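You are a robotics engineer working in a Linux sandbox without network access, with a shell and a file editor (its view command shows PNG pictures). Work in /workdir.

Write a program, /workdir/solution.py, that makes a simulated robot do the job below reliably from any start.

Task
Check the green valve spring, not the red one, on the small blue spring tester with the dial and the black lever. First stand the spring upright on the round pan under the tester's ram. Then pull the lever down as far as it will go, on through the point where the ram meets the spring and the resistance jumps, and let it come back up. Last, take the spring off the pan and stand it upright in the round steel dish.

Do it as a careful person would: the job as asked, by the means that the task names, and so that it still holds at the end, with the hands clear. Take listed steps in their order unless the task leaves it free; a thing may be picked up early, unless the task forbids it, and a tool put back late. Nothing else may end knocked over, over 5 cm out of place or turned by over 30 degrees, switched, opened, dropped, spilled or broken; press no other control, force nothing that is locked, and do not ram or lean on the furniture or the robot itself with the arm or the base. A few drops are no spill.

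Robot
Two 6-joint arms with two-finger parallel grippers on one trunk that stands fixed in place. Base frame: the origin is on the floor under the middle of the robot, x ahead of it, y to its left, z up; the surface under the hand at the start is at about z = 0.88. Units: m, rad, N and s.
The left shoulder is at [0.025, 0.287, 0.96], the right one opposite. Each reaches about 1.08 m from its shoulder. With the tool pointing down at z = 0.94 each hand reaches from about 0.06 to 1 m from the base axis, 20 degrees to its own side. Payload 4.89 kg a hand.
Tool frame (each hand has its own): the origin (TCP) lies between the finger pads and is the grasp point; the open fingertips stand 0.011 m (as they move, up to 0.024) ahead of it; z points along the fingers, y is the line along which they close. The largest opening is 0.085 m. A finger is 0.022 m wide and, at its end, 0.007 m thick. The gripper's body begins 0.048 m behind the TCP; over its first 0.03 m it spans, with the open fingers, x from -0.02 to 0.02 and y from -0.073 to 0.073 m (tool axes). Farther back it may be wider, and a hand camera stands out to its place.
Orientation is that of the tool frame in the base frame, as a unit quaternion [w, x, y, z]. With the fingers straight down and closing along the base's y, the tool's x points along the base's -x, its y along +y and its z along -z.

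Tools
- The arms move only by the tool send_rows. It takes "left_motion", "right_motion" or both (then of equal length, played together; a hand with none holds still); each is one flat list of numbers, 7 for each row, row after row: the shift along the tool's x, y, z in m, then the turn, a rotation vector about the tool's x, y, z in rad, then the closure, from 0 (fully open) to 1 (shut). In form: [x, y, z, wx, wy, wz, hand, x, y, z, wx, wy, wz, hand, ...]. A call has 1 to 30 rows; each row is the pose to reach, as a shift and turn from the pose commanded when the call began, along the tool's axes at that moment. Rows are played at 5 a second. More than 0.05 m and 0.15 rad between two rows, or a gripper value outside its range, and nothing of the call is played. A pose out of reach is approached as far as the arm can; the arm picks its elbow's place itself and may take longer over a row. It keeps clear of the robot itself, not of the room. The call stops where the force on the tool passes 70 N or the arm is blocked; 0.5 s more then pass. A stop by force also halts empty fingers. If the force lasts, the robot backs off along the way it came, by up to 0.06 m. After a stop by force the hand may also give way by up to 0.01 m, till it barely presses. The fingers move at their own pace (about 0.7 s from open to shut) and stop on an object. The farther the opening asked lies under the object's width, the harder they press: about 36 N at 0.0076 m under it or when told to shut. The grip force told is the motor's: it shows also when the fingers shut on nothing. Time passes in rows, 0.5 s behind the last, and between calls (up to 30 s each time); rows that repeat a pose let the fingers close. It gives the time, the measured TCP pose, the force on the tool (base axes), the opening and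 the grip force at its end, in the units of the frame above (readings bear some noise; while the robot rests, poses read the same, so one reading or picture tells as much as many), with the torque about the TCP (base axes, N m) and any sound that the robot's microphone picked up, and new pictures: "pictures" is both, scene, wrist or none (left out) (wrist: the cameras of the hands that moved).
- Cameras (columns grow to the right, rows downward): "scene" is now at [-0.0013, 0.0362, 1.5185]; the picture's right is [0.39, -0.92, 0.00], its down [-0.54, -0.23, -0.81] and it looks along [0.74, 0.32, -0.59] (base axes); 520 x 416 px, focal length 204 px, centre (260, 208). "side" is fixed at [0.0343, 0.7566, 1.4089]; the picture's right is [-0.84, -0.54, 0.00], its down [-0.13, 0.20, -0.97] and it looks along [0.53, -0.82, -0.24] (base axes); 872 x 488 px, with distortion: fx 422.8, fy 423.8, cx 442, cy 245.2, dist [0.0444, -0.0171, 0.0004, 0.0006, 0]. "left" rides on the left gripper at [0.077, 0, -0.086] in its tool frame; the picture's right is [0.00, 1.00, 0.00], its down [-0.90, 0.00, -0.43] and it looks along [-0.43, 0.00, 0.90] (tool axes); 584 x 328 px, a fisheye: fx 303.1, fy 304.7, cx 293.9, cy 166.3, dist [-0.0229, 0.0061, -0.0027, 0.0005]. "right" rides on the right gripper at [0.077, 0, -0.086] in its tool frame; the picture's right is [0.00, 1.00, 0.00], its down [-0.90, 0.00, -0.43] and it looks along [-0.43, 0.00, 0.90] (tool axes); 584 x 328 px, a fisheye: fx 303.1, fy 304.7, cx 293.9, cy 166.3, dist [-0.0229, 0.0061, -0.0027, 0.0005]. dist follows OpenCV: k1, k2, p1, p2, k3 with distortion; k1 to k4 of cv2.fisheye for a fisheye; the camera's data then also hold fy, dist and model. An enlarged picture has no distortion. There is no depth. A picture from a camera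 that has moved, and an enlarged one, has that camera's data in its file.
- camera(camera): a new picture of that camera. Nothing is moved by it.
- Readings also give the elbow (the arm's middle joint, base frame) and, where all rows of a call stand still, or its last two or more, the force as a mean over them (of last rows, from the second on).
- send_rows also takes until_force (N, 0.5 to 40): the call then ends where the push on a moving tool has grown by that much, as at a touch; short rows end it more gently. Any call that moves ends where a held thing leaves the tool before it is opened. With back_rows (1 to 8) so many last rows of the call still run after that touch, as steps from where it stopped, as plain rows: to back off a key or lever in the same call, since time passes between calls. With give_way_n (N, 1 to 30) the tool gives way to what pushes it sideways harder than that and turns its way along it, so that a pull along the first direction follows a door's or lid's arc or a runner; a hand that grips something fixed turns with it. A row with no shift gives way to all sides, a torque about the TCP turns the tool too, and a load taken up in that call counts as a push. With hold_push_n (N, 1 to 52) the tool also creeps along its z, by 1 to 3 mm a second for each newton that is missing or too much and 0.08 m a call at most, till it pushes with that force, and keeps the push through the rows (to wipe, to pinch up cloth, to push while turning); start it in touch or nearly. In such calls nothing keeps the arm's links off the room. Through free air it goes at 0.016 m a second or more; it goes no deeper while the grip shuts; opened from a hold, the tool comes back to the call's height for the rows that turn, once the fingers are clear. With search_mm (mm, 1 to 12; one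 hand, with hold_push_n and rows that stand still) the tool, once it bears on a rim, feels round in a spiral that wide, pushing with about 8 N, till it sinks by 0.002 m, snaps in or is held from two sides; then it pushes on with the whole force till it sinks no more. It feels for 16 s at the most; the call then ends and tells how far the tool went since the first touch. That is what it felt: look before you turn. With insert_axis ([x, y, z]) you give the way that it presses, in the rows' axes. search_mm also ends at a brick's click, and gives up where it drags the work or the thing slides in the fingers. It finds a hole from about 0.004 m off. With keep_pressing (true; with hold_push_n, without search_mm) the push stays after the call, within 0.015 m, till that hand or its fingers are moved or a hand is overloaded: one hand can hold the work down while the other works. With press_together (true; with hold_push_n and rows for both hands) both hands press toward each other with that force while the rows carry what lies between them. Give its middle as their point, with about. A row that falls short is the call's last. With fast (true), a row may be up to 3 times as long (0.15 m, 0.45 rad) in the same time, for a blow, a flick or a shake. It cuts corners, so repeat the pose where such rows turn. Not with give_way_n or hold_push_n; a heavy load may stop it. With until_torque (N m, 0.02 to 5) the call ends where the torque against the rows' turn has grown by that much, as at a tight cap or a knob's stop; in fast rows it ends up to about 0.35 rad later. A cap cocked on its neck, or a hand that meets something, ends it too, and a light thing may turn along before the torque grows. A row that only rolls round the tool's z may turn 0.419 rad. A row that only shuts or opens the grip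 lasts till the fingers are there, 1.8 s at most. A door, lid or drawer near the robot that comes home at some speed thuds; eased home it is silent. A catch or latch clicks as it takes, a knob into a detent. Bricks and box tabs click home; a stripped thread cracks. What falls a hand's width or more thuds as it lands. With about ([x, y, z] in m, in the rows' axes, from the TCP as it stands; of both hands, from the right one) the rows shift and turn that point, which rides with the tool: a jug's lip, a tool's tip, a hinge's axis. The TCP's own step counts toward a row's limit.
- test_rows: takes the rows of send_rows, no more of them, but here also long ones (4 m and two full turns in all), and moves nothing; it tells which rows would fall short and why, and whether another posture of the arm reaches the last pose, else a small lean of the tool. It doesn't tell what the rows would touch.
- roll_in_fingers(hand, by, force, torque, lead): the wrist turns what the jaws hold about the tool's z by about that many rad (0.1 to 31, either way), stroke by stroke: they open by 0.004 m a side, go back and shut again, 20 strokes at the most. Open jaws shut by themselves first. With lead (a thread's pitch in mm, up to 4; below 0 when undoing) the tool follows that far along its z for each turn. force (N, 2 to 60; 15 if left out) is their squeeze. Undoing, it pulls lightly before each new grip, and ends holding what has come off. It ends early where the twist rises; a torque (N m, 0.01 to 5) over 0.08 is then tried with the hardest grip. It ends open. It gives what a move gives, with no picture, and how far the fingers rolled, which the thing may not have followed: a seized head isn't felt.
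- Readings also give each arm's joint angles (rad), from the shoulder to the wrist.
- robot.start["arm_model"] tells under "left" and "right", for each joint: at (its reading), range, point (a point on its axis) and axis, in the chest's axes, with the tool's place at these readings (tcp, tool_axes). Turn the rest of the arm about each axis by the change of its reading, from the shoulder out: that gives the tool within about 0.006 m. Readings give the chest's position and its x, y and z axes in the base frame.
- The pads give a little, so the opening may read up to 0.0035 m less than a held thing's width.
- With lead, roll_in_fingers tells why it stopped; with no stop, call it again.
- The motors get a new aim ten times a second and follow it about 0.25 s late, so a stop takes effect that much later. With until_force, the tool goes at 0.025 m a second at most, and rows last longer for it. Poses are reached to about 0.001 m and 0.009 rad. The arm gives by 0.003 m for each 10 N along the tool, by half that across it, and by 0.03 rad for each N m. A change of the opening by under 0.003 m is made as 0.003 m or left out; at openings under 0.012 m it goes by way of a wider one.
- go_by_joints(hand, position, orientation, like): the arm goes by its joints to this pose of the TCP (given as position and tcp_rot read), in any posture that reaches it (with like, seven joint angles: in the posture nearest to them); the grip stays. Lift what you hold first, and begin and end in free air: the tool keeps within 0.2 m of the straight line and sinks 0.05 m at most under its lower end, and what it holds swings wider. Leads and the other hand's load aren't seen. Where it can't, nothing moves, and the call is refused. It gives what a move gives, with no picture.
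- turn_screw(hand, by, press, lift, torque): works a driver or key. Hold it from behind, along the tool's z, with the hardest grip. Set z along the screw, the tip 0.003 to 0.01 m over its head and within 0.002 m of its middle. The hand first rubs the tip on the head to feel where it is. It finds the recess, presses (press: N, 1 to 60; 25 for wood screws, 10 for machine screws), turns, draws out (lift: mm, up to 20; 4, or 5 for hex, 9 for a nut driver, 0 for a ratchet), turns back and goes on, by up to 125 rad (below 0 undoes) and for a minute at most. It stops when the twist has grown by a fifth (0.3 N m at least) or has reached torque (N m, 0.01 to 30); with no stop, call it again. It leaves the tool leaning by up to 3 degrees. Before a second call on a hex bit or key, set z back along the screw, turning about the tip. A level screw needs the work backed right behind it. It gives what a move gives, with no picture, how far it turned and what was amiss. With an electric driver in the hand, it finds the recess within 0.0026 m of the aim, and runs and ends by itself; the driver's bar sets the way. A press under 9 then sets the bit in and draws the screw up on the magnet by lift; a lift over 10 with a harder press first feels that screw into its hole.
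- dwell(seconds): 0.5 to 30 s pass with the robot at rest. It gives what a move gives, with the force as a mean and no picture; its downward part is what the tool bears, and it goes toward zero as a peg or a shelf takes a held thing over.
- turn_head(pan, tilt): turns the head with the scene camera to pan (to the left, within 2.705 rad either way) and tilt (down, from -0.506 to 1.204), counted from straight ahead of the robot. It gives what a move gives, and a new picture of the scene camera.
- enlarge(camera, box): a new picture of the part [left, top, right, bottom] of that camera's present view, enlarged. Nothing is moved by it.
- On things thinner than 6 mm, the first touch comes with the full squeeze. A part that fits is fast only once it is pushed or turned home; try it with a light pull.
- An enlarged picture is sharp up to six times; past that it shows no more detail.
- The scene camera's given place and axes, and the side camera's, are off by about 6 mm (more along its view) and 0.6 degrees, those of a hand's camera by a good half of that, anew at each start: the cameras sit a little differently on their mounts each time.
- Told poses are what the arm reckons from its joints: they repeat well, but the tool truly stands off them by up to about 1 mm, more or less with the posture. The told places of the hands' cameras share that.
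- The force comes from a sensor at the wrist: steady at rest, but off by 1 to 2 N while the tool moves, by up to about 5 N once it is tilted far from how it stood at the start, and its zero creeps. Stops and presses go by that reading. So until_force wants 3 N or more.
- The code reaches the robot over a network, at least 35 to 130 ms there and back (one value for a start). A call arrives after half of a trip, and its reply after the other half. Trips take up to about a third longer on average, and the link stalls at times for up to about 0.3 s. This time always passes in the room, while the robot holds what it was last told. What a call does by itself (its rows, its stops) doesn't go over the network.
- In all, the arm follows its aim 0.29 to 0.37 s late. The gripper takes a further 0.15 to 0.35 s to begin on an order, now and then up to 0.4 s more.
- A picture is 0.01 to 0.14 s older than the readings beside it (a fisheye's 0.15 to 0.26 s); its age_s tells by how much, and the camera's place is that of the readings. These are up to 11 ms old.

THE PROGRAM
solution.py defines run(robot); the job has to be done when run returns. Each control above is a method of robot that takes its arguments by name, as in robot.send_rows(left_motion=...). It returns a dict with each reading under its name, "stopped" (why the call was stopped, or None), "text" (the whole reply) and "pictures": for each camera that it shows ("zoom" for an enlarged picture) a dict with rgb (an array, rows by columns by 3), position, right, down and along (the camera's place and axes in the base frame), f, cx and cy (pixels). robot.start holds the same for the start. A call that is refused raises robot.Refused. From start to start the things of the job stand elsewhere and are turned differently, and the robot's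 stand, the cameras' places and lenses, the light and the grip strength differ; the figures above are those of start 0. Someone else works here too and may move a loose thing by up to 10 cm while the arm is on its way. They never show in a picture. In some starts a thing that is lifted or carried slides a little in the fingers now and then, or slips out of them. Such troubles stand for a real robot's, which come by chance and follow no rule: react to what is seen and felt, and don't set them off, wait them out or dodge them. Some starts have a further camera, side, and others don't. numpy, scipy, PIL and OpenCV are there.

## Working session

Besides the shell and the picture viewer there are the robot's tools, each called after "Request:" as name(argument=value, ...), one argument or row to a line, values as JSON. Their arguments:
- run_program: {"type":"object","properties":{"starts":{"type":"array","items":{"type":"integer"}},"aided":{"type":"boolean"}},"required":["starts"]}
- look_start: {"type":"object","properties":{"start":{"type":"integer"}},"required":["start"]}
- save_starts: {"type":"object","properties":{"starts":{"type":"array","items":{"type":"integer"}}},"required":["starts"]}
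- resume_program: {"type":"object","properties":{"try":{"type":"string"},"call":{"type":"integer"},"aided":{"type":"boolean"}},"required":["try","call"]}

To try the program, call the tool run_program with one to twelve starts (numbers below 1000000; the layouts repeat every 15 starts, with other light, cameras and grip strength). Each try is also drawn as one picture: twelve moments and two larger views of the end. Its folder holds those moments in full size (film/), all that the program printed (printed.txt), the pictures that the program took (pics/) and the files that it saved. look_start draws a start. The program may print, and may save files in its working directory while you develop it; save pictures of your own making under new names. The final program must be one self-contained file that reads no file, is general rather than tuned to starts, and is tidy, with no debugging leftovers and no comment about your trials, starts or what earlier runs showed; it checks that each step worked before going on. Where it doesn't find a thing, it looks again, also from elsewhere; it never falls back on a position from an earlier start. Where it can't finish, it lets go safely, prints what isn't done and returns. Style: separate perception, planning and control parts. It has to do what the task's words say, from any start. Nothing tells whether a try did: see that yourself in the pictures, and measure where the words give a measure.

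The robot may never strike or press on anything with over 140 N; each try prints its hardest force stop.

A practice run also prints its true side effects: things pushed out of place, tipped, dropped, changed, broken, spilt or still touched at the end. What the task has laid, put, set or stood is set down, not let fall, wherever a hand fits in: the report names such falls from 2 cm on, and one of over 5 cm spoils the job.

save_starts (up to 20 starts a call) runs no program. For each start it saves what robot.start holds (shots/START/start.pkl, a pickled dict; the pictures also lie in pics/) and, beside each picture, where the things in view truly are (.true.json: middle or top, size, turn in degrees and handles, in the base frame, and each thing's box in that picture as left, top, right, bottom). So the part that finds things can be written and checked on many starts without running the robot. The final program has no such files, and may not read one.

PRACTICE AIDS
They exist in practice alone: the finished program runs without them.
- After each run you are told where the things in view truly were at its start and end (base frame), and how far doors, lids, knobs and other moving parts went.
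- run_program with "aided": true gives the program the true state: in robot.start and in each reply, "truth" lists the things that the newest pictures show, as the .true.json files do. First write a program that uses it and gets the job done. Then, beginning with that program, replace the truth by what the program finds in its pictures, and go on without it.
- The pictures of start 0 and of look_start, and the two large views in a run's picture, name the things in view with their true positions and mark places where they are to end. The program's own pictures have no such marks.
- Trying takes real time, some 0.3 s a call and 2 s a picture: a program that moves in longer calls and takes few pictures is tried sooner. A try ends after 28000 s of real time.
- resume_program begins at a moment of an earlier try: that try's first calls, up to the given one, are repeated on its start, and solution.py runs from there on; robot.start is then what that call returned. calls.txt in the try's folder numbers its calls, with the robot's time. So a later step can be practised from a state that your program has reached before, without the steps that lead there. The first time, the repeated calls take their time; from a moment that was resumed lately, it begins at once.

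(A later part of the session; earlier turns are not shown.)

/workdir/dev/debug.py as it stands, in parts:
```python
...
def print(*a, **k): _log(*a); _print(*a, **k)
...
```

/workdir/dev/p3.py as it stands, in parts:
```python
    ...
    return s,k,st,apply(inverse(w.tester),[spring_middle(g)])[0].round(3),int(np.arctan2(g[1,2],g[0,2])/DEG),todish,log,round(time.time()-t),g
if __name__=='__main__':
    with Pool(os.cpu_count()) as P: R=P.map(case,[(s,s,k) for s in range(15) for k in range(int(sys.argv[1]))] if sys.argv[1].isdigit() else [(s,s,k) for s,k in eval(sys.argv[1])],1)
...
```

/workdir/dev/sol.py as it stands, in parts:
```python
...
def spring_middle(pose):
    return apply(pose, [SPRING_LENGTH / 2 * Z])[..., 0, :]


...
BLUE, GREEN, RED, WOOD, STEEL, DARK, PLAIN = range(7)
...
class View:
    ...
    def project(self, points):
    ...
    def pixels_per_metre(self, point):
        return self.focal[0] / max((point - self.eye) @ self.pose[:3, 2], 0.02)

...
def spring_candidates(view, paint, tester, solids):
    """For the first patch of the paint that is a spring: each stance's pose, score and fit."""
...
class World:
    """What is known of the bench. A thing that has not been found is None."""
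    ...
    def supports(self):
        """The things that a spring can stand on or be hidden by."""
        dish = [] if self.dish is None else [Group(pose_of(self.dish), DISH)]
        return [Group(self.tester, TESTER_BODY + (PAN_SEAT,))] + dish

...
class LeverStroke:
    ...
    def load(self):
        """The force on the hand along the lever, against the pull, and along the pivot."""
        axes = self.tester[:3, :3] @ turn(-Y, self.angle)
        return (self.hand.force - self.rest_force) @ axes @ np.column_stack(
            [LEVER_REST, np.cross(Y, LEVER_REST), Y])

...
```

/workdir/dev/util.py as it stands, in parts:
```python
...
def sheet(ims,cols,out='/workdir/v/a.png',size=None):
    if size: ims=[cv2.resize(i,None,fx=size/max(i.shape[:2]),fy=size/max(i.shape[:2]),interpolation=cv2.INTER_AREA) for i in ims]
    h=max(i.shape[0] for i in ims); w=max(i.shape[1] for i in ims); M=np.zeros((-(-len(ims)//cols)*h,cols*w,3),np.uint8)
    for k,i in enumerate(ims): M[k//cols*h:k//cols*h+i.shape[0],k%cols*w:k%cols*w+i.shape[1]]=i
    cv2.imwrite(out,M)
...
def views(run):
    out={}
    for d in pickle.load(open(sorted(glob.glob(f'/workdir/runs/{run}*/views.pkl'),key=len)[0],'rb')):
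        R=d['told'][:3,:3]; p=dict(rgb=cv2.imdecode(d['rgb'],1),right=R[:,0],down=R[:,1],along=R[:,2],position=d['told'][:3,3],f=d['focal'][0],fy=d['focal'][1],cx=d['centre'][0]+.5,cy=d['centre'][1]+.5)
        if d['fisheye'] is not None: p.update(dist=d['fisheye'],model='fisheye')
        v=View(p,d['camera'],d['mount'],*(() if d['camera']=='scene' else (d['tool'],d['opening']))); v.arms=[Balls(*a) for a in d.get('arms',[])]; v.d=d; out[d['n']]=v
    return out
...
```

```bash
cd /workdir; sed -n 1,317p src/c_things.py
```

```text
def find_lever(view, tester):
    """How far down the lever is, going by the foot of the ram that it drives, or None."""
    def fit(drop):
        return fit_outline([view], ram_outline, lambda shift: tester @ pose_of(shift - drop * Z),
                           [0.001, 0.001, 0.004], [0.003, 0.002, 0.001])

    pose, quality = max(map(fit, np.linspace(0, RAM_TRAVEL, 11)), key=lambda found: found[1])
    return (tester - pose)[2, 3] / RAM_TRAVEL * LEVER_TRAVEL if quality > 0.7 else None


# ---- The dish -------------------------------------------------------------------------

DISH_RING = turn(Z, np.arange(24) * np.pi / 12)[:, :, 0]
DISH_MOUTH = np.vstack([DISH_RING * radius + DISH_HEIGHT * Z for radius in (0.02, 0.045, 0.065)])
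DISH_RIM = circle_outline(DISH_HEIGHT * Z, Z, DISH_RADIUS, 72)


def dish_likeness(view, tester, spots):
    """For each spot, how well the view shows a round of steel there with wood about it."""
    around = DISH_RING * (DISH_RADIUS + 0.014) + DISH_HEIGHT * Z / 2
    seen = view.free * (1 - view.cover([apply(tester, box.skin(0.05)) for box in (PLATE, BASE)]))
    steel, wood = np.maximum(view.maps[..., STEEL], view.maps[..., GREEN]), view.maps[..., WOOD]
    scores = 1.0 * (unit(view.eye - spots - DISH_HEIGHT * Z)[:, 2] > 0.3)  # none at a grazing angle
    for image, mask, points in ((steel, view.free, DISH_MOUTH), (wood, seen, around)):
        pixels = view.project(spots[:, None] + points)
        shown = view.sample(mask, pixels).mean(1)
        scores *= view.sample(image * mask, pixels).mean(1) / np.maximum(shown, 0.5)
    return scores


def find_dish(view, tester, known=None):
    """The middle of the dish, or None."""
    def fit(guess, reaches):
        return fit_outline([view], lambda eye: DISH_RIM, lambda shift: pose_of(guess + [*shift, 0]),
                           [0.02, 0.02], reaches)

    spots = lattice(*WORK_AREA, [0])
    roomy = (PLATE.distance(spots) > DISH_FLOOR_RADIUS - 0.02) & (spots[:, 0] < PLATE.high[0])
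    spots = apply(tester, spots[roomy])
    if known is not None:
        spots = spots[np.linalg.norm(spots - known, axis=1) < 0.14]
    likeness = dish_likeness(view, tester, spots)
    if likeness.max() < 0.55:
        return None
    guess = spots[likeness.argmax()]
    fits = [fit(guess, [0.014, 0.009, 0.005, 0.003])]
    starts = [guess, *(guess + 0.009 * DISH_RING[::4])]
    starts += [] if known is None else [np.array([*known[:2], guess[2]])]
    fits += [fit(start, [0.005, 0.004, 0.003]) for start in starts]
    poses, qualities = map(np.array, zip(*fits))
    shown = view.sample(view.free, view.project(apply(poses, DISH_RIM[:, :3]))).mean(1)
    scores = dish_likeness(view, tester, poses[:, :3, 3]) * qualities * shown
    needed = 0.45 if known is None else 0.33
    return poses[scores.argmax(), :3, 3] if scores.max() > needed else None


def is_dish_gone(view, dish):
    """Whether bare wood shows where the dish's mouth should be."""
    pixels = view.project(dish + DISH_MOUTH)
    shown = view.sample(view.free, pixels).mean()
    wood = view.sample(view.free * view.maps[..., WOOD], pixels).mean()
    return unit(view.eye - dish - DISH_HEIGHT * Z)[2] > 0.3 and wood > max(0.4 * shown, 0.1)


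# ---- The springs ----------------------------------------------------------------------

class SpringEvidence:
    """Scores poses of a spring by casting the rays of a patch of pixels at them."""

    def __init__(self, view, paint, middle, solids, cap_gain=0.5):
        half = 0.055 * view.pixels_per_metre(middle)
        pixels = view.project(middle) + lattice(*[np.linspace(-half, half, 44)] * 2)
        pixels = pixels[view.sample(view.free, pixels) > 0.5]
        self.view, self.rays = view, view.rays(pixels)
        self.cell = (2 * half / 43 / view.focal[0]) ** 2
        self.depth = trace(solids, view.eye, self.rays) + 0.004
        maps = view.sample(view.maps, pixels)
        self.painted = maps[:, paint]
        black = maps[:, DARK] * (1 - maps[:, WOOD])
        coil = 2 * self.painted - (1 - self.painted) * (1 - black)
        cap = (1 + cap_gain) * maps[:, STEEL] * (1 - self.painted) - 1
        mirror = 0.2 * (1 - maps[:, WOOD]) - 0.1 - 2 * self.painted
        foot = 1.3 * black * (1 - self.painted) - 1
        hole = 3 * np.maximum(maps[:, DARK], self.painted) - 0.5
        self.gains = np.stack([foot, coil, cap, hole, mirror]).astype(np.float32)

    def parts(self, poses):
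        """For each pose and ray, the part that it meets and whether that shows.

        0 is the foot, 1 the coil, 2 the cap, 3 its hole, and 4 either end of a lying
        spring, which may mirror the bench.
        """
        eye = rotate(np.swapaxes(poses[:, :3, :3], 1, 2), self.view.eye - poses[:, :3, 3])
        ex, ey, ez = eye.T[:, :, None].astype(np.float32)
        dx, dy, dz = np.moveaxis((self.rays @ poses[:, :3, :3]).astype(np.float32), -1, 0)
        flat = dx ** 2 + dy ** 2 + 1e-9
        closest = -(ex * dx + ey * dy) / flat
        inside = SPRING_RADIUS ** 2 - (ex + closest * dx) ** 2 - (ey + closest * dy) ** 2
        half = np.sqrt(np.maximum(inside, 0) / flat)
        ends = -ez / (dz + 1e-9), (SPRING_LENGTH - ez) / (dz + 1e-9)
        entry = np.maximum(closest - half, np.minimum(*ends))
        shown = (entry < np.minimum(closest + half, np.maximum(*ends))) & (entry < self.depth)
        height = ez + entry * dz
        on_cap = height > SPRING_LENGTH - SPRING_DISC
        in_hole = on_cap & (np.hypot(ex + entry * dx, ey + entry * dy) < CAP_HOLE_RADIUS)
        parts = (height > SPRING_DISC).astype(int) + on_cap + in_hole
        return np.where((parts != 1) & (np.abs(poses[:, 2, 2:3]) < 0.5), 4, parts), shown

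    def score(self, poses):
        parts, shown = self.parts(poses)
        return np.sum(self.gains[parts, np.arange(len(self.rays))] * shown, axis=1)

    def climb(self, place, values, steps):
        """The best pose near the given values, by ever finer grids, with its score."""
        grid = lattice(*[np.arange(-2, 3) * step if step else [0] for step in steps])
        for scale in (1, 0.5, 0.25, 0.1):
            scores = self.score(place(values + scale * grid))
            values = values + scale * grid[scores.argmax()]
        return values, scores.max()

    def convinced(self, pose):
        """Whether enough painted coil shows there, and little paint beside it."""
        parts, shown = self.parts(pose[None])
        coil = (shown & (parts == 1))[0]
        paint = self.painted[coil].sum()
        area = paint * self.cell * np.sum((pose[:3, 3] - self.view.eye) ** 2)
        return (area > 6e-5 and paint > 0.2 * coil.sum() and paint > 0.5 * self.painted.sum()
                and self.score(pose[None])[0] > 0.1 * shown.sum())


def spring_outline(eye):
    cap = circle_outline(SPRING_LENGTH * Z, Z, SPRING_RADIUS, 40)
    foot = circle_outline(0 * Z, Z, SPRING_RADIUS, 32, colour=DARK)
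    coil = Rod(SPRING_DISC * Z, (SPRING_LENGTH - SPRING_DISC) * Z, COIL_RADIUS)
    hole = circle_outline(SPRING_LENGTH * Z, Z, CAP_HOLE_RADIUS, 12)
    pieces = [cap, hole] if eye[2] > SPRING_LENGTH + 0.02 else [end_outline(cap, Z, eye)]
    pieces.append(end_outline(foot, -Z, eye))
    if np.hypot(*eye[:2]) > 2 * SPRING_RADIUS:
        pieces.append(rod_outline(coil, eye, 10))
    return np.vstack(pieces)


def resting_poses(values, tester, solids):
    """Spring poses for rows of x and y of its middle, its heading and its tilt."""
    axes = turn(Z, values[..., 2]) @ turn(Y, values[..., 3])
    middle = values[..., :3] * [1, 1, 0] + (tester[2, 3] + 0.1) * Z
    drop = np.minimum(trace(solids, middle, -Z), 0.1)
    rise = np.where(np.abs(axes[..., 2, 2]) > 0.5, SPRING_LENGTH / 2, SPRING_RADIUS)
    middle = middle + (rise - drop)[..., None] * Z
    return pose_of(middle - axes[..., 2] * SPRING_LENGTH / 2, axes)


def paint_blobs(view, paint):
    """The middle pixels of the larger patches of a paint, largest first."""
    mask = (view.maps[..., paint] * view.free > 0.4).astype(np.uint8)
    count, labels = cv2.connectedComponents(cv2.dilate(mask, np.ones((9, 9))))
    areas = ndimage.sum_labels(mask, labels, np.arange(1, count))
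    return [np.array(ndimage.center_of_mass(mask, labels, index + 1))[::-1]
            for index in np.argsort(-areas)[:5] if areas[index] > 8]


def spring_candidates(view, paint, tester, solids):
    """For the first patch of the paint that is a spring: each stance's pose, score and fit."""
    def place(values):
        return resting_poses(values, tester, solids)

    stances = [[(0, 0)], [(0, np.pi)]]
    stances += [[(heading + change, np.pi / 2) for change in (-0.26, 0, 0.26)]
                for heading in np.arange(4) * np.pi / 4]
    offsets = lattice(*[np.linspace(-0.018, 0.018, 5)] * 2)
    for blob in paint_blobs(view, paint):
        middles = [view.at_height(blob, tester[2, 3] + support + 0.022)
                   for support in (0, PAN_SEAT.end[2])]
        local = apply(inverse(tester), middles)
        if not in_work_area(local[0]) and BASE.distance(local[1]) > 0.06:
            continue
        middles = middles if BASE.distance(local[1]) < 0.06 else middles[:1]
        evidence = SpringEvidence(view, paint, middles[-1], solids)
        fits = []
        for middle, stance in product(middles, stances):
            starts = np.array([(*spot, *way) for spot in middle[:2] + offsets for way in stance])
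            start = starts[evidence.score(place(starts)).argmax()]
            fits.append(evidence.climb(place, start, [0.005, 0.005, 0.15 * (len(stance) > 1), 0]))
        best, top_score = max(fits, key=lambda fit: fit[1])
        if evidence.convinced(place(best)):
            return [(*fit_spring(view, place, each, solids), share * score / top_score)
                    for values, score in fits if score > 0.6 * top_score
                    for each, share in either_end(view, place, values)]
    return []


def rim_shine(view, spring):
    """How bright the picture is where the steel rim of the cap would be."""
    rings = np.vstack([circle_outline(height * Z, Z, SPRING_RADIUS, 40)
                       for height in SPRING_LENGTH + np.linspace(-0.006, 0.002, 7)])
    facing = dot(rings[:, 6:9], unit(apply(inverse(spring), [view.eye]) - rings[:, :3]))
    pixels = view.project(apply(spring, rings[facing >= np.percentile(facing, 72), :3]))
    shine = view.sample(view.rgb[..., 2] * (1 - view.maps[..., WOOD]) * view.free, pixels)
    return np.percentile(shine, 92) + 10


def either_end(view, place, values):
    """A lying spring's values both ways round, each with how well its rims agree."""
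    if not is_lying(place(values)):
        return [(values, 1.0)]
    both = values, values + [0, 0, np.pi, 0]
    shines = np.array([rim_shine(view, place(each)) for each in both])
    return [(each, share) for each, share in zip(both, shines / shines.max()) if share > 0.6]


def fit_spring(view, place, values, solids):
    """A spring's pose refined on the part of its outline that shows, and how well that fits."""
    guess = place(values)
    outline = spring_outline(apply(inverse(guess), [view.eye])[0])
    outline = outline[is_unscreened(view, apply(guess, outline[:, :3]), solids)]
    return fit_outline([view], lambda eye: outline, lambda change: place(values + [*change, 0]),
                       [0.002, 0.002, 0.05], [0.003, 0.002, 0.0012])


def find_spring(view, paint, tester, solids, expected=None):
    """The pose of the spring of that paint in any stance, or None, and how well it fits."""
    def likelihood(candidate):
        pose, quality, score = candidate
        as_expected = expected is not None and is_same_stance(pose, expected, 0.012)
        usual = np.interp(pose[2, 2], [-1, 0, 1], [0.7, 1, 1.25])
        return score * np.sqrt(quality + 0.1) * usual * (1 + 0.5 * as_expected)

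    candidates = spring_candidates(view, paint, tester, solids)
    best = max(candidates, key=likelihood, default=(None, 0))[:2]
    if not candidates or expected is None or not is_same_stance(best[0], expected, 0.03):
        return best
    middle, (x, y, z) = spring_middle(expected), expected[:3, 2]
    start = np.array([*middle[:2], np.arctan2(y, x), np.arctan2(np.hypot(x, y), z)])
    again = fit_spring(view, lambda values: resting_poses(values, tester, solids), start, solids)
    return again if again[1] > best[1] + 0.03 else best


def find_spring_by_outline(view, expected):
    """A spring's pose close to the expected one, for views that show no paint, or None."""
    pose, quality = fit_outline([view], spring_outline, lambda by: shifted(expected, [*by, 0]),
                                [0.003, 0.003], [0.005, 0.003, 0.002, 0.0012])
    return pose if quality > 0.64 else None


def is_unscreened(view, points, solids):
    sights = points - view.eye
    return trace(solids, view.eye, unit(sights)) > np.linalg.norm(sights, axis=1) - 0.008


def is_in_sight(view, spring, solids):
    """Whether most of a spring would show in the view."""
    points = apply(spring, SPRING.skin(0.02))
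    in_frame = view.sample(view.free, view.project(points))
    return np.mean(is_unscreened(view, points, solids) * in_frame) > 0.55


def between_fingers(held):
    """A spring's pose in the tool frame, squared up as the flat pads make it."""
    axis = unit(held[:3, 2] * (Y if is_held_by_ends(held) else X + Z))
    side = X if is_held_by_ends(held) else Y
    axes = np.column_stack([np.cross(side, axis), side, axis])
    return pose_of(spring_middle(held) * (X + Z) - axis * SPRING_LENGTH / 2, axes)


def find_slid_spring(view, expected):
    """A held spring's pose in the tool frame, by its outline alone, if its cap has moved."""
    def poses_with_cap_at(cap):
        x, _, z = HAND_CAMERA[:3, 3] - cap
        return pose_of(cap, np.array([expected[:3, :3], turn(Y, np.arctan2(x, z))])) @ under_cap

    def fit(guess):
        return fit_outline([view], spring_outline, lambda by: view.tool @ shifted(guess, by),
                           [0.003] * 3, [0.003, 0.002, 0.001, 0.0007])

    under_cap, ticks = pose_of(-SPRING_LENGTH * Z), np.arange(-0.025, 0.026, 0.005)
    if fit(expected)[1] > 0.85:
        return None
    guesses = np.vstack([poses_with_cap_at(cap) for cap in lattice(ticks, [0], ticks)])
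    pose, quality = max(map(fit, filter(is_between_pads, guesses)), key=lambda found: found[1])
    held = between_fingers(inverse(view.tool) @ pose)
    moved = np.linalg.norm((held - expected) @ [0, 0, SPRING_LENGTH, 1]) > 0.014
    return held if moved and quality > 0.8 else None


def find_held_spring(view, expected):
    """The green spring's pose in the tool frame, near the expected one, or None."""
    tool, centre = view.tool, pose_of(spring_middle(expected))

    def place(values):
        slide = pose_of(values[..., :3], turn(Y, values[..., 3]))
        return tool @ centre @ slide @ inverse(centre) @ expected

    fingers = [Group(tool, finger_boxes(view.opening))]
    evidence = SpringEvidence(view, GREEN, (tool @ centre)[:3, 3], fingers, cap_gain=0.1)
    slides = np.linspace(-0.021, 0.021, 15)
    starts = lattice(slides, [0], slides, [*np.linspace(-0.9, 0.9, 13), np.pi])
    scores = evidence.score(place(starts))
    guesses = [np.zeros(4)]
    for _ in range(3):
        start = starts[scores.argmax()]
        guesses.append(evidence.climb(place, start, [0.002, 0.002, 0.002, 0.06])[0])
        scores[np.abs(starts - start) @ [1, 0, 1, 0.03] < 0.012] = -np.inf
    fits = [fit_outline([view], spring_outline, lambda change: place(guess + change),
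                        [0.003, 0.003, 0.003, 0.08], [0.003, 0.002, 0.001, 0.0007])
            for guess in guesses]
    fits = [(pose, quality) for pose, quality in fits
            if quality > 0.4 and evidence.convinced(pose) and is_between_pads(inverse(tool) @ pose)]
    if not fits:
        return find_slid_spring(view, expected)
    pose, _ = max(fits, key=lambda fit: fit[1] * evidence.score(fit[0][None])[0]
                  * (1 + 0.2 * is_same_stance(fit[0], tool @ expected, 0.004)))
    return between_fingers(inverse(tool) @ pose)


# ---- Everything else on the bench -----------------------------------------------------
```

View /workdir/v/a.png

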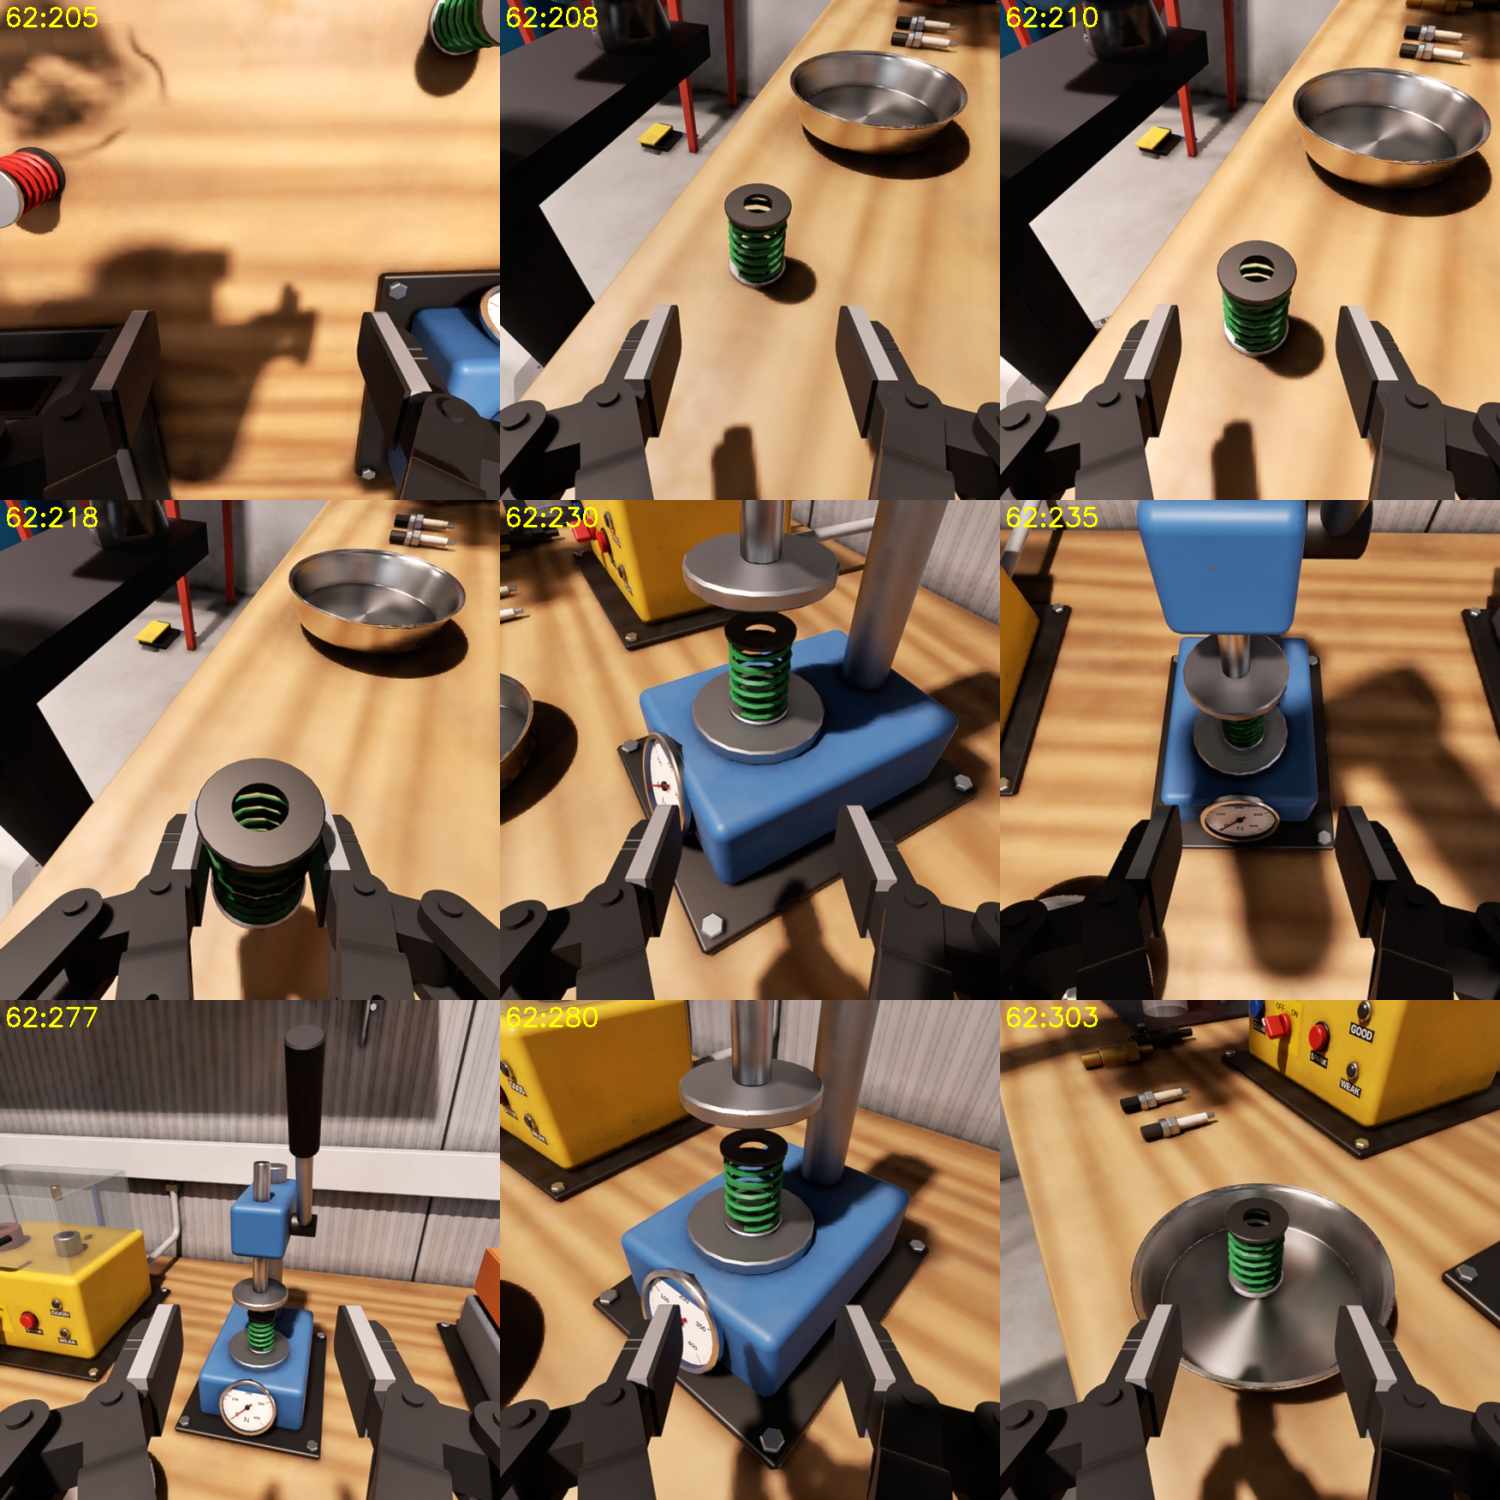

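```bash
cd /workdir; grep -c "), -1)" runs/*/log.txt | grep -v ":0"; grep -H "), -1)" runs/*/log.txt | cut -c1-120 | head -40; ls dev; nproc; cat dev/s10.py
```

```text
b1.py
b2.py
b3.py
b4.py
b5.py
b6.py
c1.py
c2.py
c3.py
cands.pkl
ctl.py
d1.py
d2.py
d3.py
d4.py
d5.py
d6.py
d7.py
debug.py
e1.py
e2.py
e3.py
e4.py
e5.py
e6.py
fitdims.py
force.py
h1.py
h2.py
k1.py
kin.py
l1.py
lib.py
lv.py
m1.py
m2.py
m3.py
m4.py
p1.py
p2.py
p3.py
p4.py
p5.py
p6.py
p7.py
p8.py
p9.py
q1.py
s1.py
s10.py
s2.py
s3.py
s4.py
s5.py
s6.py
s7.py
s8.py
s9.py
show.py
sol.py
sol_old.py
src_023
src_028
sub.py
t1.py
t2.py
t9.py
util.py
v1.py
v2.py
v3.py
v4.py
v5.py
v6.py
v7.py
w1.py
w2.py
w3.py
w4.py
w5.py
w6.py
worlds.pkl
worlds.py
worlds_old.pkl
x1.py
x2.py
x3.py
2
from util import *
import re
from multiprocessing import Pool
runs=[os.path.basename(r) for r in sorted(glob.glob('/workdir/runs/019_start*')+glob.glob('/workdir/runs/023_start*'))]
def one(r):
    V=views(r); out=[]; L=open(f'/workdir/runs/{r}/log.txt').read().split('\n')
    ns=[n for n in sorted(V) if n>22 and V[n].camera!='scene' and V[n].d['held'] is None and not V[n].d['wide']]
    prev=None
    for n in ns:
        v=V[n]; w=World(v.d['tester'],dish=v.d['dish'])
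        near=prev is not None and np.linalg.norm(spring_middle(prev)-v.tool[:3,3])<0.035
        nxt=[m for m in ns if m>n][:1]
        if not near and not (nxt and nxt[0]-n<=3): prev=None; continue
        p,q=find_spring(v,GREEN,w.tester,w.supports(),prev)
        if near:
            pts=apply(prev,SPRING.skin(0.02)); sight=np.mean(is_unscreened(v,pts,w.supports())*v.sample(v.free,v.project(pts)))
            po,qo=fit_outline([v],spring_outline,lambda by:shifted(prev,[*by,0]),[.003,.003],[.005,.003,.002,.0012])
            d=None if p is None else round(1e3*np.linalg.norm(spring_middle(p)-spring_middle(prev)),1)
            if p is None or d>3 or not is_same_stance(p,prev,1):
                out.append('%s #%d up%.0f shift %s same %s q %.2f | sight %.2f outline q %.2f shift %.1f'%(r,n,prev[2,2],d,p is not None and is_same_stance(p,prev,1),q,sight,qo,1e3*np.linalg.norm(po[:3,3]-prev[:3,3])))
            prev=None
        else: prev=p if p is not None else prev
    return out
for o in Pool(2).map(one,runs,1):
    for l in o: print(l)
```

```bash
cd /workdir; sed -n 1,337p src/c_perception.py
```

```text
# ======================================================================================
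# Perception
# ======================================================================================

BLUE, GREEN, RED, WOOD, STEEL, DARK, PLAIN = range(7)
MOUNT_CENTRE = pose_of(inverse(HAND_CAMERA)[:3, 3])  # a mount's turn leaves the fingers in place
MOUNT_SPREAD = (np.repeat([0.0004, 0.005], 3), np.repeat([0.006, 0.009], 3))  # hand, head
WORK_AREA = np.arange(-0.42, 0.33, 0.008), np.arange(-0.56, 0.56, 0.008)  # tester's frame


def in_work_area(point):
    return all(ticks[0] < value < ticks[-1] for ticks, value in zip(WORK_AREA, point))


def colour_maps(rgb, bench):
    """For every pixel, how much it looks like each of the colour classes (0 to 1).

    The picture's colour cast is judged from the given pixels, which mostly show the bench.
    """
    smooth = cv2.GaussianBlur(rgb.astype(np.float32), (0, 0), 0.8)
    red, green, blue = np.moveaxis(np.log(smooth + 6), -1, 0)
    light, warmth = (red + green) / 2, red - blue
    usual = np.interp(light, [2.4, 3.4, 4.4, 5.0, 5.3, 5.55], [0.7, 1.05, 0.9, 0.73, 0.55, 0.25])
    warm = (warmth > 0.6 * usual) & (warmth < 2.1 * usual) & (red > green) & (light > 3.5)
    columns, rows = bench.T
    excess = (warmth - usual)[rows, columns][warm[rows, columns]]
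    cast = np.clip(np.median(excess), -0.18, 0.22) if len(excess) > 50 else 0.08
    woodiness = warmth / np.maximum(usual + cast, 0.15)
    maps = np.zeros(rgb.shape[:2] + (PLAIN + 1,), np.float32)
    maps[..., BLUE] = ramp(-warmth, 0.2, 0.45) * ramp(blue - green, 0.0, 0.1)
    maps[..., GREEN] = (ramp(np.minimum(green - red, green - blue + 0.05), 0.08, 0.25)
                        * ramp(green, 2.2, 2.5))
    maps[..., RED] = (ramp(red - green, 0.6, 0.85) * ramp(green - blue, 0.4, 0.25)
                      * ramp(red, 3.2, 3.6))
    maps[..., WOOD] = (ramp(woodiness, 0.45, 0.65) * ramp(woodiness, 1.6, 1.35)
                       * ramp(green - blue, 0.05, 0.15) * ramp(red - green, -0.05, -0.01)
                       * ramp(red, 2.8, 3.2))
    maps[..., DARK] = ramp(np.maximum(light, blue), 4.2, 3.6)
    maps[..., STEEL] = (ramp(woodiness, 0.65, 0.4) * ramp(light, 3.0, 3.6)
                        * (1 - maps[..., BLUE]) * (1 - maps[..., GREEN]))
    return maps


class View:
    """One picture with its camera; the mount is a correction of the camera's told pose."""

    def __init__(self, picture, camera, mount=np.zeros(6), tool=None, opening=None, arms=()):
        self.camera, self.tool, self.opening, self.arms = camera, tool, opening, arms
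        self.rgb = np.asarray(picture["rgb"])
        self.size = np.array(self.rgb.shape[1::-1])
        axes = np.column_stack([picture["right"], picture["down"], picture["along"]])
        self.told = pose_of(picture["position"], Rotation.from_matrix(axes).as_matrix())
        self.focal = np.array([picture["f"], picture.get("fy", picture["f"])], float)
        self.centre = np.array([picture["cx"], picture["cy"]], float) - 0.5
        self.fisheye = picture["dist"] if picture.get("model") == "fisheye" else None
        self.remount(mount)

    def remount(self, mount):
        self.pose = self.told @ MOUNT_CENTRE @ nudge(mount) @ inverse(MOUNT_CENTRE)
        self.eye = self.pose[:3, 3]

    def _bend(self, angle):
        return 1 + sum(k * angle ** (2 * n + 2) for n, k in enumerate(self.fisheye))

    def project(self, points):
        local = (points - self.eye) @ self.pose[:3, :3]
        flat = local[..., :2] / np.maximum(local[..., 2:], 1e-4)
        if self.fisheye is not None:
            radius = np.linalg.norm(flat, axis=-1, keepdims=True) + 1e-9
            angle = np.arctan(radius)
            flat = flat * angle * self._bend(angle) / radius
        return flat * self.focal + self.centre

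    def rays(self, pixels):
        flat = (pixels - self.centre) / self.focal
        if self.fisheye is not None:
            angle = bent = np.linalg.norm(flat, axis=-1, keepdims=True) + 1e-9
            for _ in range(6):
                angle = bent / self._bend(angle)
            flat = flat * np.tan(angle) / bent
        local = np.concatenate([flat, np.ones_like(flat[..., :1])], -1)
        return unit(local) @ self.pose[:3, :3].T

    def at_height(self, pixels, height):
        rays = self.rays(pixels)
        return self.eye + rays * (height - self.eye[2]) / np.minimum(rays[..., 2:], -1e-6)

    def pixels_per_metre(self, point):
        return self.focal[0] / max((point - self.eye) @ self.pose[:3, 2], 0.02)

    def sample(self, image, pixels):
        """Values of an image between its pixels; zero outside of it."""
        where = np.moveaxis(pixels[..., ::-1], -1, 0)
        planes = np.moveaxis(np.atleast_3d(image), -1, 0)
        values = [ndimage.map_coordinates(plane, where, order=1) for plane in planes]
        return np.stack(values, -1) if image.ndim == 3 else values[0]

    def cover(self, clouds):
        """An image that is 1 where any of the convex clouds of points shows."""
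        image = np.zeros(self.rgb.shape[:2], np.uint8)
        for cloud in clouds:
            pixels = np.clip(self.project(cloud), -5000, 5000).astype(np.int32)
            cv2.fillConvexPoly(image, cv2.convexHull(pixels), 1)
        return image.astype(np.float32)

    @cached_property
    def free(self):
        """An image that is 1 where neither the camera's own fingers nor the arms are in the way."""
        fingers = [] if self.tool is None else finger_boxes(self.opening)
        clouds = [apply(self.tool, box.skin(0.05)) for box in fingers]
        clouds += [centre + radius * unit(lattice(*[(-1, 0, 1)] * 3))
                   for arm in self.arms for centre, radius in zip(arm.centres, arm.radii)
                   if (centre - self.eye) @ self.pose[:3, 2] > radius]
        return 1 - cv2.dilate(self.cover(clouds), np.ones((7, 7)))

    @cached_property
    def maps(self):
        pixels = lattice(*[np.arange(0, length, 5) for length in self.size])
        reach = np.linalg.norm(self.at_height(pixels, BENCH_HEIGHT)[:, :2], axis=1)
        return colour_maps(self.rgb, pixels[(reach > 0.48) & (reach < 0.85)])

    @cached_property
    def tone(self):
        return np.log(cv2.GaussianBlur(self.rgb.astype(np.float32), (0, 0), 1.0) + 25)


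# ---- Fitting the outline of a model to the edges in pictures --------------------------

def outline_piece(points, tangents, outward, colour=PLAIN, inside=True):
    """Rows of point, tangent and outward direction, with the colour in- or outside."""
    points, tangents, outward = np.broadcast_arrays(points, tangents, outward)
    tags = np.tile([colour, 1 if inside else -1], (len(points), 1))
    return np.hstack([points, tangents, outward, tags])


def circle_outline(centre, axis, radius, count, **colour):
    axes = axes_along(axis) @ turn(Z, np.arange(count) * 2 * np.pi / count)
    return outline_piece(centre + radius * axes[:, :, 0], axes[:, :, 1], axes[:, :, 0], **colour)


def end_outline(circle, outward, eye):
    """The arc of a rod's end circle that is part of the rod's silhouette."""
    sight = eye - circle[:, :3]
    return circle[(dot(circle[:, 6:9], sight) > 0) != (sight @ outward > 0)]


def grazing_normals(rod, eye):
    """The two surface normals of a rod along which it is seen edge-on."""
    axis = unit(rod.end - rod.start)
    toward = eye - rod.start - axis * ((eye - rod.start) @ axis)
    opening = np.arccos(min(rod.radius / np.linalg.norm(toward), 1))
    return turn(axis, [opening, -opening]) @ unit(toward)


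def side_outline(rod, normal, count, **colour):
    points = np.linspace(rod.start, rod.end, count + 2)[1:-1] + rod.radius * normal
    return outline_piece(points, unit(rod.end - rod.start), normal, **colour)


def rod_outline(rod, eye, count, **colour):
    return np.vstack([side_outline(rod, n, count, **colour) for n in grazing_normals(rod, eye)])


def box_outline(box, fillet, eye, count, **colour):
    """The silhouette of a box with rounded edges."""
    corners = np.array([box.low, box.high]) + [[fillet], [-fillet]]
    pieces = []
    for along, first, second in product(range(3), (0, 1), (0, 1)):
        others = [axis for axis in range(3) if axis != along]
        ends = corners.copy()
        ends[:, others] = corners[[first, second], others]
        edge = Rod(ends[0], ends[1], fillet)
        for normal in grazing_normals(edge, eye):
            if np.all(normal[others] * [2 * first - 1, 2 * second - 1] > 0):
                pieces.append(side_outline(edge, normal, count, **colour))
    return np.vstack(pieces)


def unhidden(outline, solids, eye):
    """The part of an outline that the solids do not hide from the eye."""
    sight = unit(eye - outline[:, :3])[:, None] * np.arange(0.003, 0.25, 0.004)[:, None]
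    return outline[nearest(solids, outline[:, None, :3] + sight).min(1) > -0.0012]


def match_edges(view, pose, outline, reach):
    """Look across the outline for edges: points, normals, pixels found and their weights."""
    points = outline[:, :3]
    pixels = view.project(apply(pose, points))
    ahead, out = (view.project(apply(pose, points + 1e-4 * outline[:, i:i + 3])) - pixels
                  for i in (3, 6))
    normals = unit(ahead[:, ::-1] * [1, -1])
    normals *= np.where(dot(normals, out) < 0, -1, 1)[:, None]
    shown = view.sample(view.free, pixels) > 0.5
    points, pixels, normals, tags = points[shown], pixels[shown], normals[shown], outline[shown, 9:]
    reach = int(np.clip(reach * view.pixels_per_metre(pose[:3, 3]), 2, 60))
    steps = np.arange(-reach - 3, reach + 4)
    probes = np.clip(pixels[:, None] + steps[:, None] * normals[:, None], 0, view.size - 1)
    tone = view.sample(view.tone, probes)
    contrast = np.linalg.norm(tone[:, 4:-2] - tone[:, 2:-4], axis=-1)
    rows, colours = np.arange(len(points)), tags[:, 0].astype(int)
    colour = view.sample(view.maps, probes)[rows, :, colours]
    expected = np.clip((colour[:, :-6] - colour[:, 6:]) * tags[:, 1:], 0, 1)
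    contrast *= np.where(colours[:, None] == PLAIN, 1, expected)
    best = np.argmax(np.sqrt(contrast) * (1 - 0.5 * (steps[3:-3] / reach) ** 2), axis=1)
    around = np.clip(best[:, None] + np.arange(-1, 2), 0, 2 * reach)
    mass = contrast[rows[:, None], around] ** 2 + 1e-9
    offsets = dot(mass, around - reach) / mass.sum(1)
    weights = ramp(contrast[rows, best], 0.04, 0.16)
    return points, normals, pixels + offsets[:, None] * normals, weights


def fit_outline(views, outline, place, spread, reaches, mounts=None):
    """Move a model till its outline lies on edges; gives its pose and the share that does.

    outline(eye) is in the model's frame, place(values) is its pose, and spread tells how
    far each value may be from zero. The mounts, if given, are refined along with it.
    """
    cameras = sorted({view.camera for view in views}) if mounts is not None else []
    count = len(spread)
    spread = np.concatenate([spread] + [MOUNT_SPREAD[name == "scene"] for name in cameras])
    values = prior = np.concatenate([np.zeros(count)] + [mounts[name] for name in cameras])

    def set_up(trial):
        for index, name in enumerate(cameras):
            mounts[name] = trial[count + 6 * index:][:6]
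        for view in views if cameras else ():
            view.remount(mounts[view.camera])
        return place(trial[:count])

    def misses(trial):
        pose = set_up(trial)
        return np.concatenate([dot(view.project(apply(pose, points)) - found, normals)
                               for view, (points, normals, found, _) in zip(views, matches)])

    for reach in reaches:
        pose = set_up(values)
        matches = [match_edges(view, pose, outline(apply(inverse(pose), [view.eye])[0]), reach)
                   for view in views]
        weights = np.concatenate([match[3] for match in matches])
        if len(weights) < 12:
            return pose, 0.0
        scale = np.concatenate([np.full(len(match[3]), view.pixels_per_metre(pose[:3, 3]))
                                for view, match in zip(views, matches)])
        tolerance = np.maximum(0.3 * reach * scale, 0.8)
        slopes = np.column_stack([misses(values + step) for step in np.diag(spread * 1e-3)])
        slopes = (slopes - misses(values)[:, None]) / 1e-3
        for _ in range(4):
            miss = misses(values)
            trust = 0.2 * weights / (tolerance ** 2 + miss ** 2)
            values = values - spread * np.linalg.solve(
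                slopes.T @ (trust[:, None] * slopes) + np.eye(len(values)),
                slopes.T @ (trust * miss) + (values - prior) / spread)
    on_edge = np.abs(misses(values)) < np.maximum(0.0008 * scale, 1.3)
    return set_up(values), float(np.mean(weights * on_edge))


def pad_outline():
    """The edges of both open finger pads that the hand's camera sees, in the tool frame."""
    (under, inner, back), (top, outer, tip) = OPEN_PAD.low, OPEN_PAD.high
    edges = [((under, inner, back), (under, inner, tip - 0.004), -X - Y, DARK),
             ((under + 0.003, inner, tip), (top - 0.003, inner, tip), Z - Y, DARK),
             ((top, inner, back), (top, outer, back), -Z, PLAIN)]
    return np.vstack([side_outline(Rod(side * start, side * end, 0), side * out, 10, colour=colour)
                      for side in (X + Y + Z, X - Y + Z) for start, end, out, colour in edges])


def fit_hand_mount(views):
    """How a hand's camera is shifted on its mount, from its views of the open fingers."""
    view, tool = copy(views[-1]), views[-1].tool
    view.rgb, view.tool = np.max([each.rgb for each in views], axis=0), None
    view.remount(np.zeros(6))
    edges = pad_outline()
    silhouette = edges[edges[:, 9] == DARK]
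    rough, _ = fit_outline([view], lambda eye: silhouette, lambda shift: tool @ pose_of(shift),
                           [0.01] * 3, [0.011, 0.008, 0.005, 0.003, 0.002, 0.001])
    pose, quality = fit_outline([view], lambda eye: edges, lambda shift: rough @ pose_of(shift),
                                [0.003] * 3, [0.002, 0.0012, 0.0006, 0.0004])
    return np.append((tool - pose)[:3, 3] @ view.told[:3, :3], np.zeros(3)), quality


# ---- The tester -----------------------------------------------------------------------

def ram_outline(eye):
    return np.vstack([end_outline(circle_outline(centre, Z, RAM_FOOT.radius, 32), outward, eye)
                      for centre, outward in ((RAM_FOOT.end, Z), (RAM_FOOT.start, -Z))])


def tester_outline(eye):
    plate = np.array([PLATE.low, PLATE.high])
    corners = np.array([[plate[i, 0], plate[j, 1], 0] for i, j in ((0, 0), (0, 1), (1, 1), (1, 0))])
    pieces = [box_outline(BASE, CASTING_FILLET, eye, 8, colour=BLUE),
              box_outline(HEAD, CASTING_FILLET, eye, 8, colour=BLUE),
              circle_outline(DIAL.end, DIAL.end - DIAL.start, DIAL_FACE_RADIUS, 24),
              circle_outline(PAN.end, Z, PAN.radius, 32), ram_outline(eye)]
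    for start, end in zip(corners, np.roll(corners, -1, axis=0)):
        outward = unit(np.cross(Z, end - start))
        pieces.append(side_outline(Rod(start, end, 0), outward, 8, colour=WOOD, inside=False))
    return unhidden(np.vstack(pieces), TESTER_BODY + TESTER_LEVER, eye)


def spot_tester(view):
    """The rough pose of the tester from its pattern of blue and not blue, or None."""
    blue = cv2.GaussianBlur(view.maps[..., BLUE], (0, 0), 0.7)
    white = view.maps[..., STEEL] * (1 - view.maps[..., DARK])
    top, front = BASE.high[2], BASE.low[0]
    groups = [(blue, [(x, y, top) for x in (-0.05, -0.02, 0.01, 0.04) for y in (-0.053, 0.053)]
               + [(front, y, z) for y in (-0.05, 0.05) for z in (0.025, 0.055)]),
              (blue, [(HEAD.low[0], y, z) for y in (-0.015, 0.015) for z in (0.232, 0.25, 0.268)]),
              (white, [DIAL.end + (0, y, z) for y in (-0.014, 0.014) for z in (-0.01, 0.008)]),
              (white, [PAN.end + (x, y, 0) for x in (-0.02, 0) for y in (-0.018, 0.018)]),
              (1 - blue, [(x, y, 0) for x in (-0.075, -0.03) for y in (-0.11, -0.08, 0.08, 0.11)]
               + [(-0.08, y, 0) for y in (-0.04, 0.04)] + [(0, 0, 0.175)]
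               + [(x, y, z) for x, z in ((0, 0.23), (0.05, 0.28)) for y in (-0.06, 0.06)])]
    seeds = lattice(np.arange(-0.4, 1.3, 0.008), np.arange(-1.2, 1.2, 0.008),
                    BENCH_HEIGHT + np.linspace(-0.06, 0.06, 7))
    near_blue = cv2.dilate(blue, np.ones((5, 5)))
    for image, point in ((near_blue, 0.25 * Z), (white, PAN.end),
                         (cv2.dilate(near_blue, np.ones((15, 15))), PAN.end)):
        seeds = seeds[view.sample(image, view.project(seeds + point)) > 0.5]
    best, best_score = None, 0.7
    for swing in np.arange(-70, 71, 7) * DEG if len(seeds) else ():
        poses = pose_of(seeds, turn(Z, np.arctan2(seeds[:, 1], seeds[:, 0]) + swing))
        shares = [view.sample(image, view.project(apply(poses, points))).mean(-1)
                  for image, points in groups]
        scores = np.prod(shares, axis=0) ** 0.4 - 0.5 * np.abs(seeds[:, 2] - BENCH_HEIGHT)
        if scores.max() > best_score:
            best, best_score = poses[scores.argmax()], scores.max()
    return best


def fit_tester(views, guess, reaches, mounts=None):
    """The tester's pose and how well it fits; this can calibrate the cameras too."""
    def place(values):
        return guess @ pose_of(values[:3], turn(Z, values[3]))
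    return fit_outline(views, tester_outline, place, [0.03, 0.03, 0.03, 0.3], reaches, mounts)
```

```bash
cd /workdir/dev; cat > u1.py <<'E'
# collect standing springs: crops + views
from util import *
from multiprocessing import Pool
runs=[os.path.basename(r) for p in sys.argv[2:] for r in sorted(glob.glob('/workdir/runs/%s*'%p))]
def one(r):
    try: V=views(r)
    except Exception: return []
    out=[]
    for n in sorted(V):
        v=V[n]
        if v.d['tester'] is None or v.camera=='scene' or not np.any(v.d['mount']) or v.d['held'] is not None: continue
        w=World(v.d['tester'],dish=v.d['dish'])
        c=spring_candidates(v,GREEN,w.tester,w.supports())
        if not c: continue
        p=max(c,key=lambda k:k[2]*np.sqrt(k[1]+.1)*np.interp(k[0][2,2],[-1,0,1],[.7,1,1.25]))[0]
        out.append((r,n,p,c))
    return out
R=[o for l in Pool(2).map(one,runs,1) for o in l]
pickle.dump(R,open(sys.argv[1],'wb')); print(len(R))
E
time python u1.py /tmp/u1.pkl 031_ 030_
```

```text
380
real	5m10.110s
user	10m8.240s
sys	0m2.962s
```

```bash
cd /workdir/dev; cat > u2.py <<'E'
from util import *
R=pickle.load(open('/tmp/u1.pkl','rb'))
ims=[]; cache={}
def crop(v,p,s=110):
    m=spring_middle(p); c=v.project(m); h=0.04*v.pixels_per_metre(m); k=s/(2*h)
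    M=np.array([[k,0,s/2-k*c[0]],[0,k,s/2-k*c[1]]]); return cv2.warpAffine(v.rgb[...,::-1].copy(),M,(s,s),flags=cv2.INTER_AREA if k<1 else cv2.INTER_CUBIC)
if __name__=='__main__':
  rng=np.random.default_rng(0)
  for r,n,p,c in R:
    if abs(p[2,2])<.9: continue
    if not (r.endswith('162') and n>200) and rng.random()<.5: continue
    if r not in cache: cache={r:views(r)}
    im=crop(cache[r][n],p); cv2.putText(im,'%s:%d'%(r[-3:],n),(1,10),0,.35,(0,255,255),1); ims.append(im)
  sheet(ims,14); print(len(ims))
E
python u2.py
```

```text
171
```

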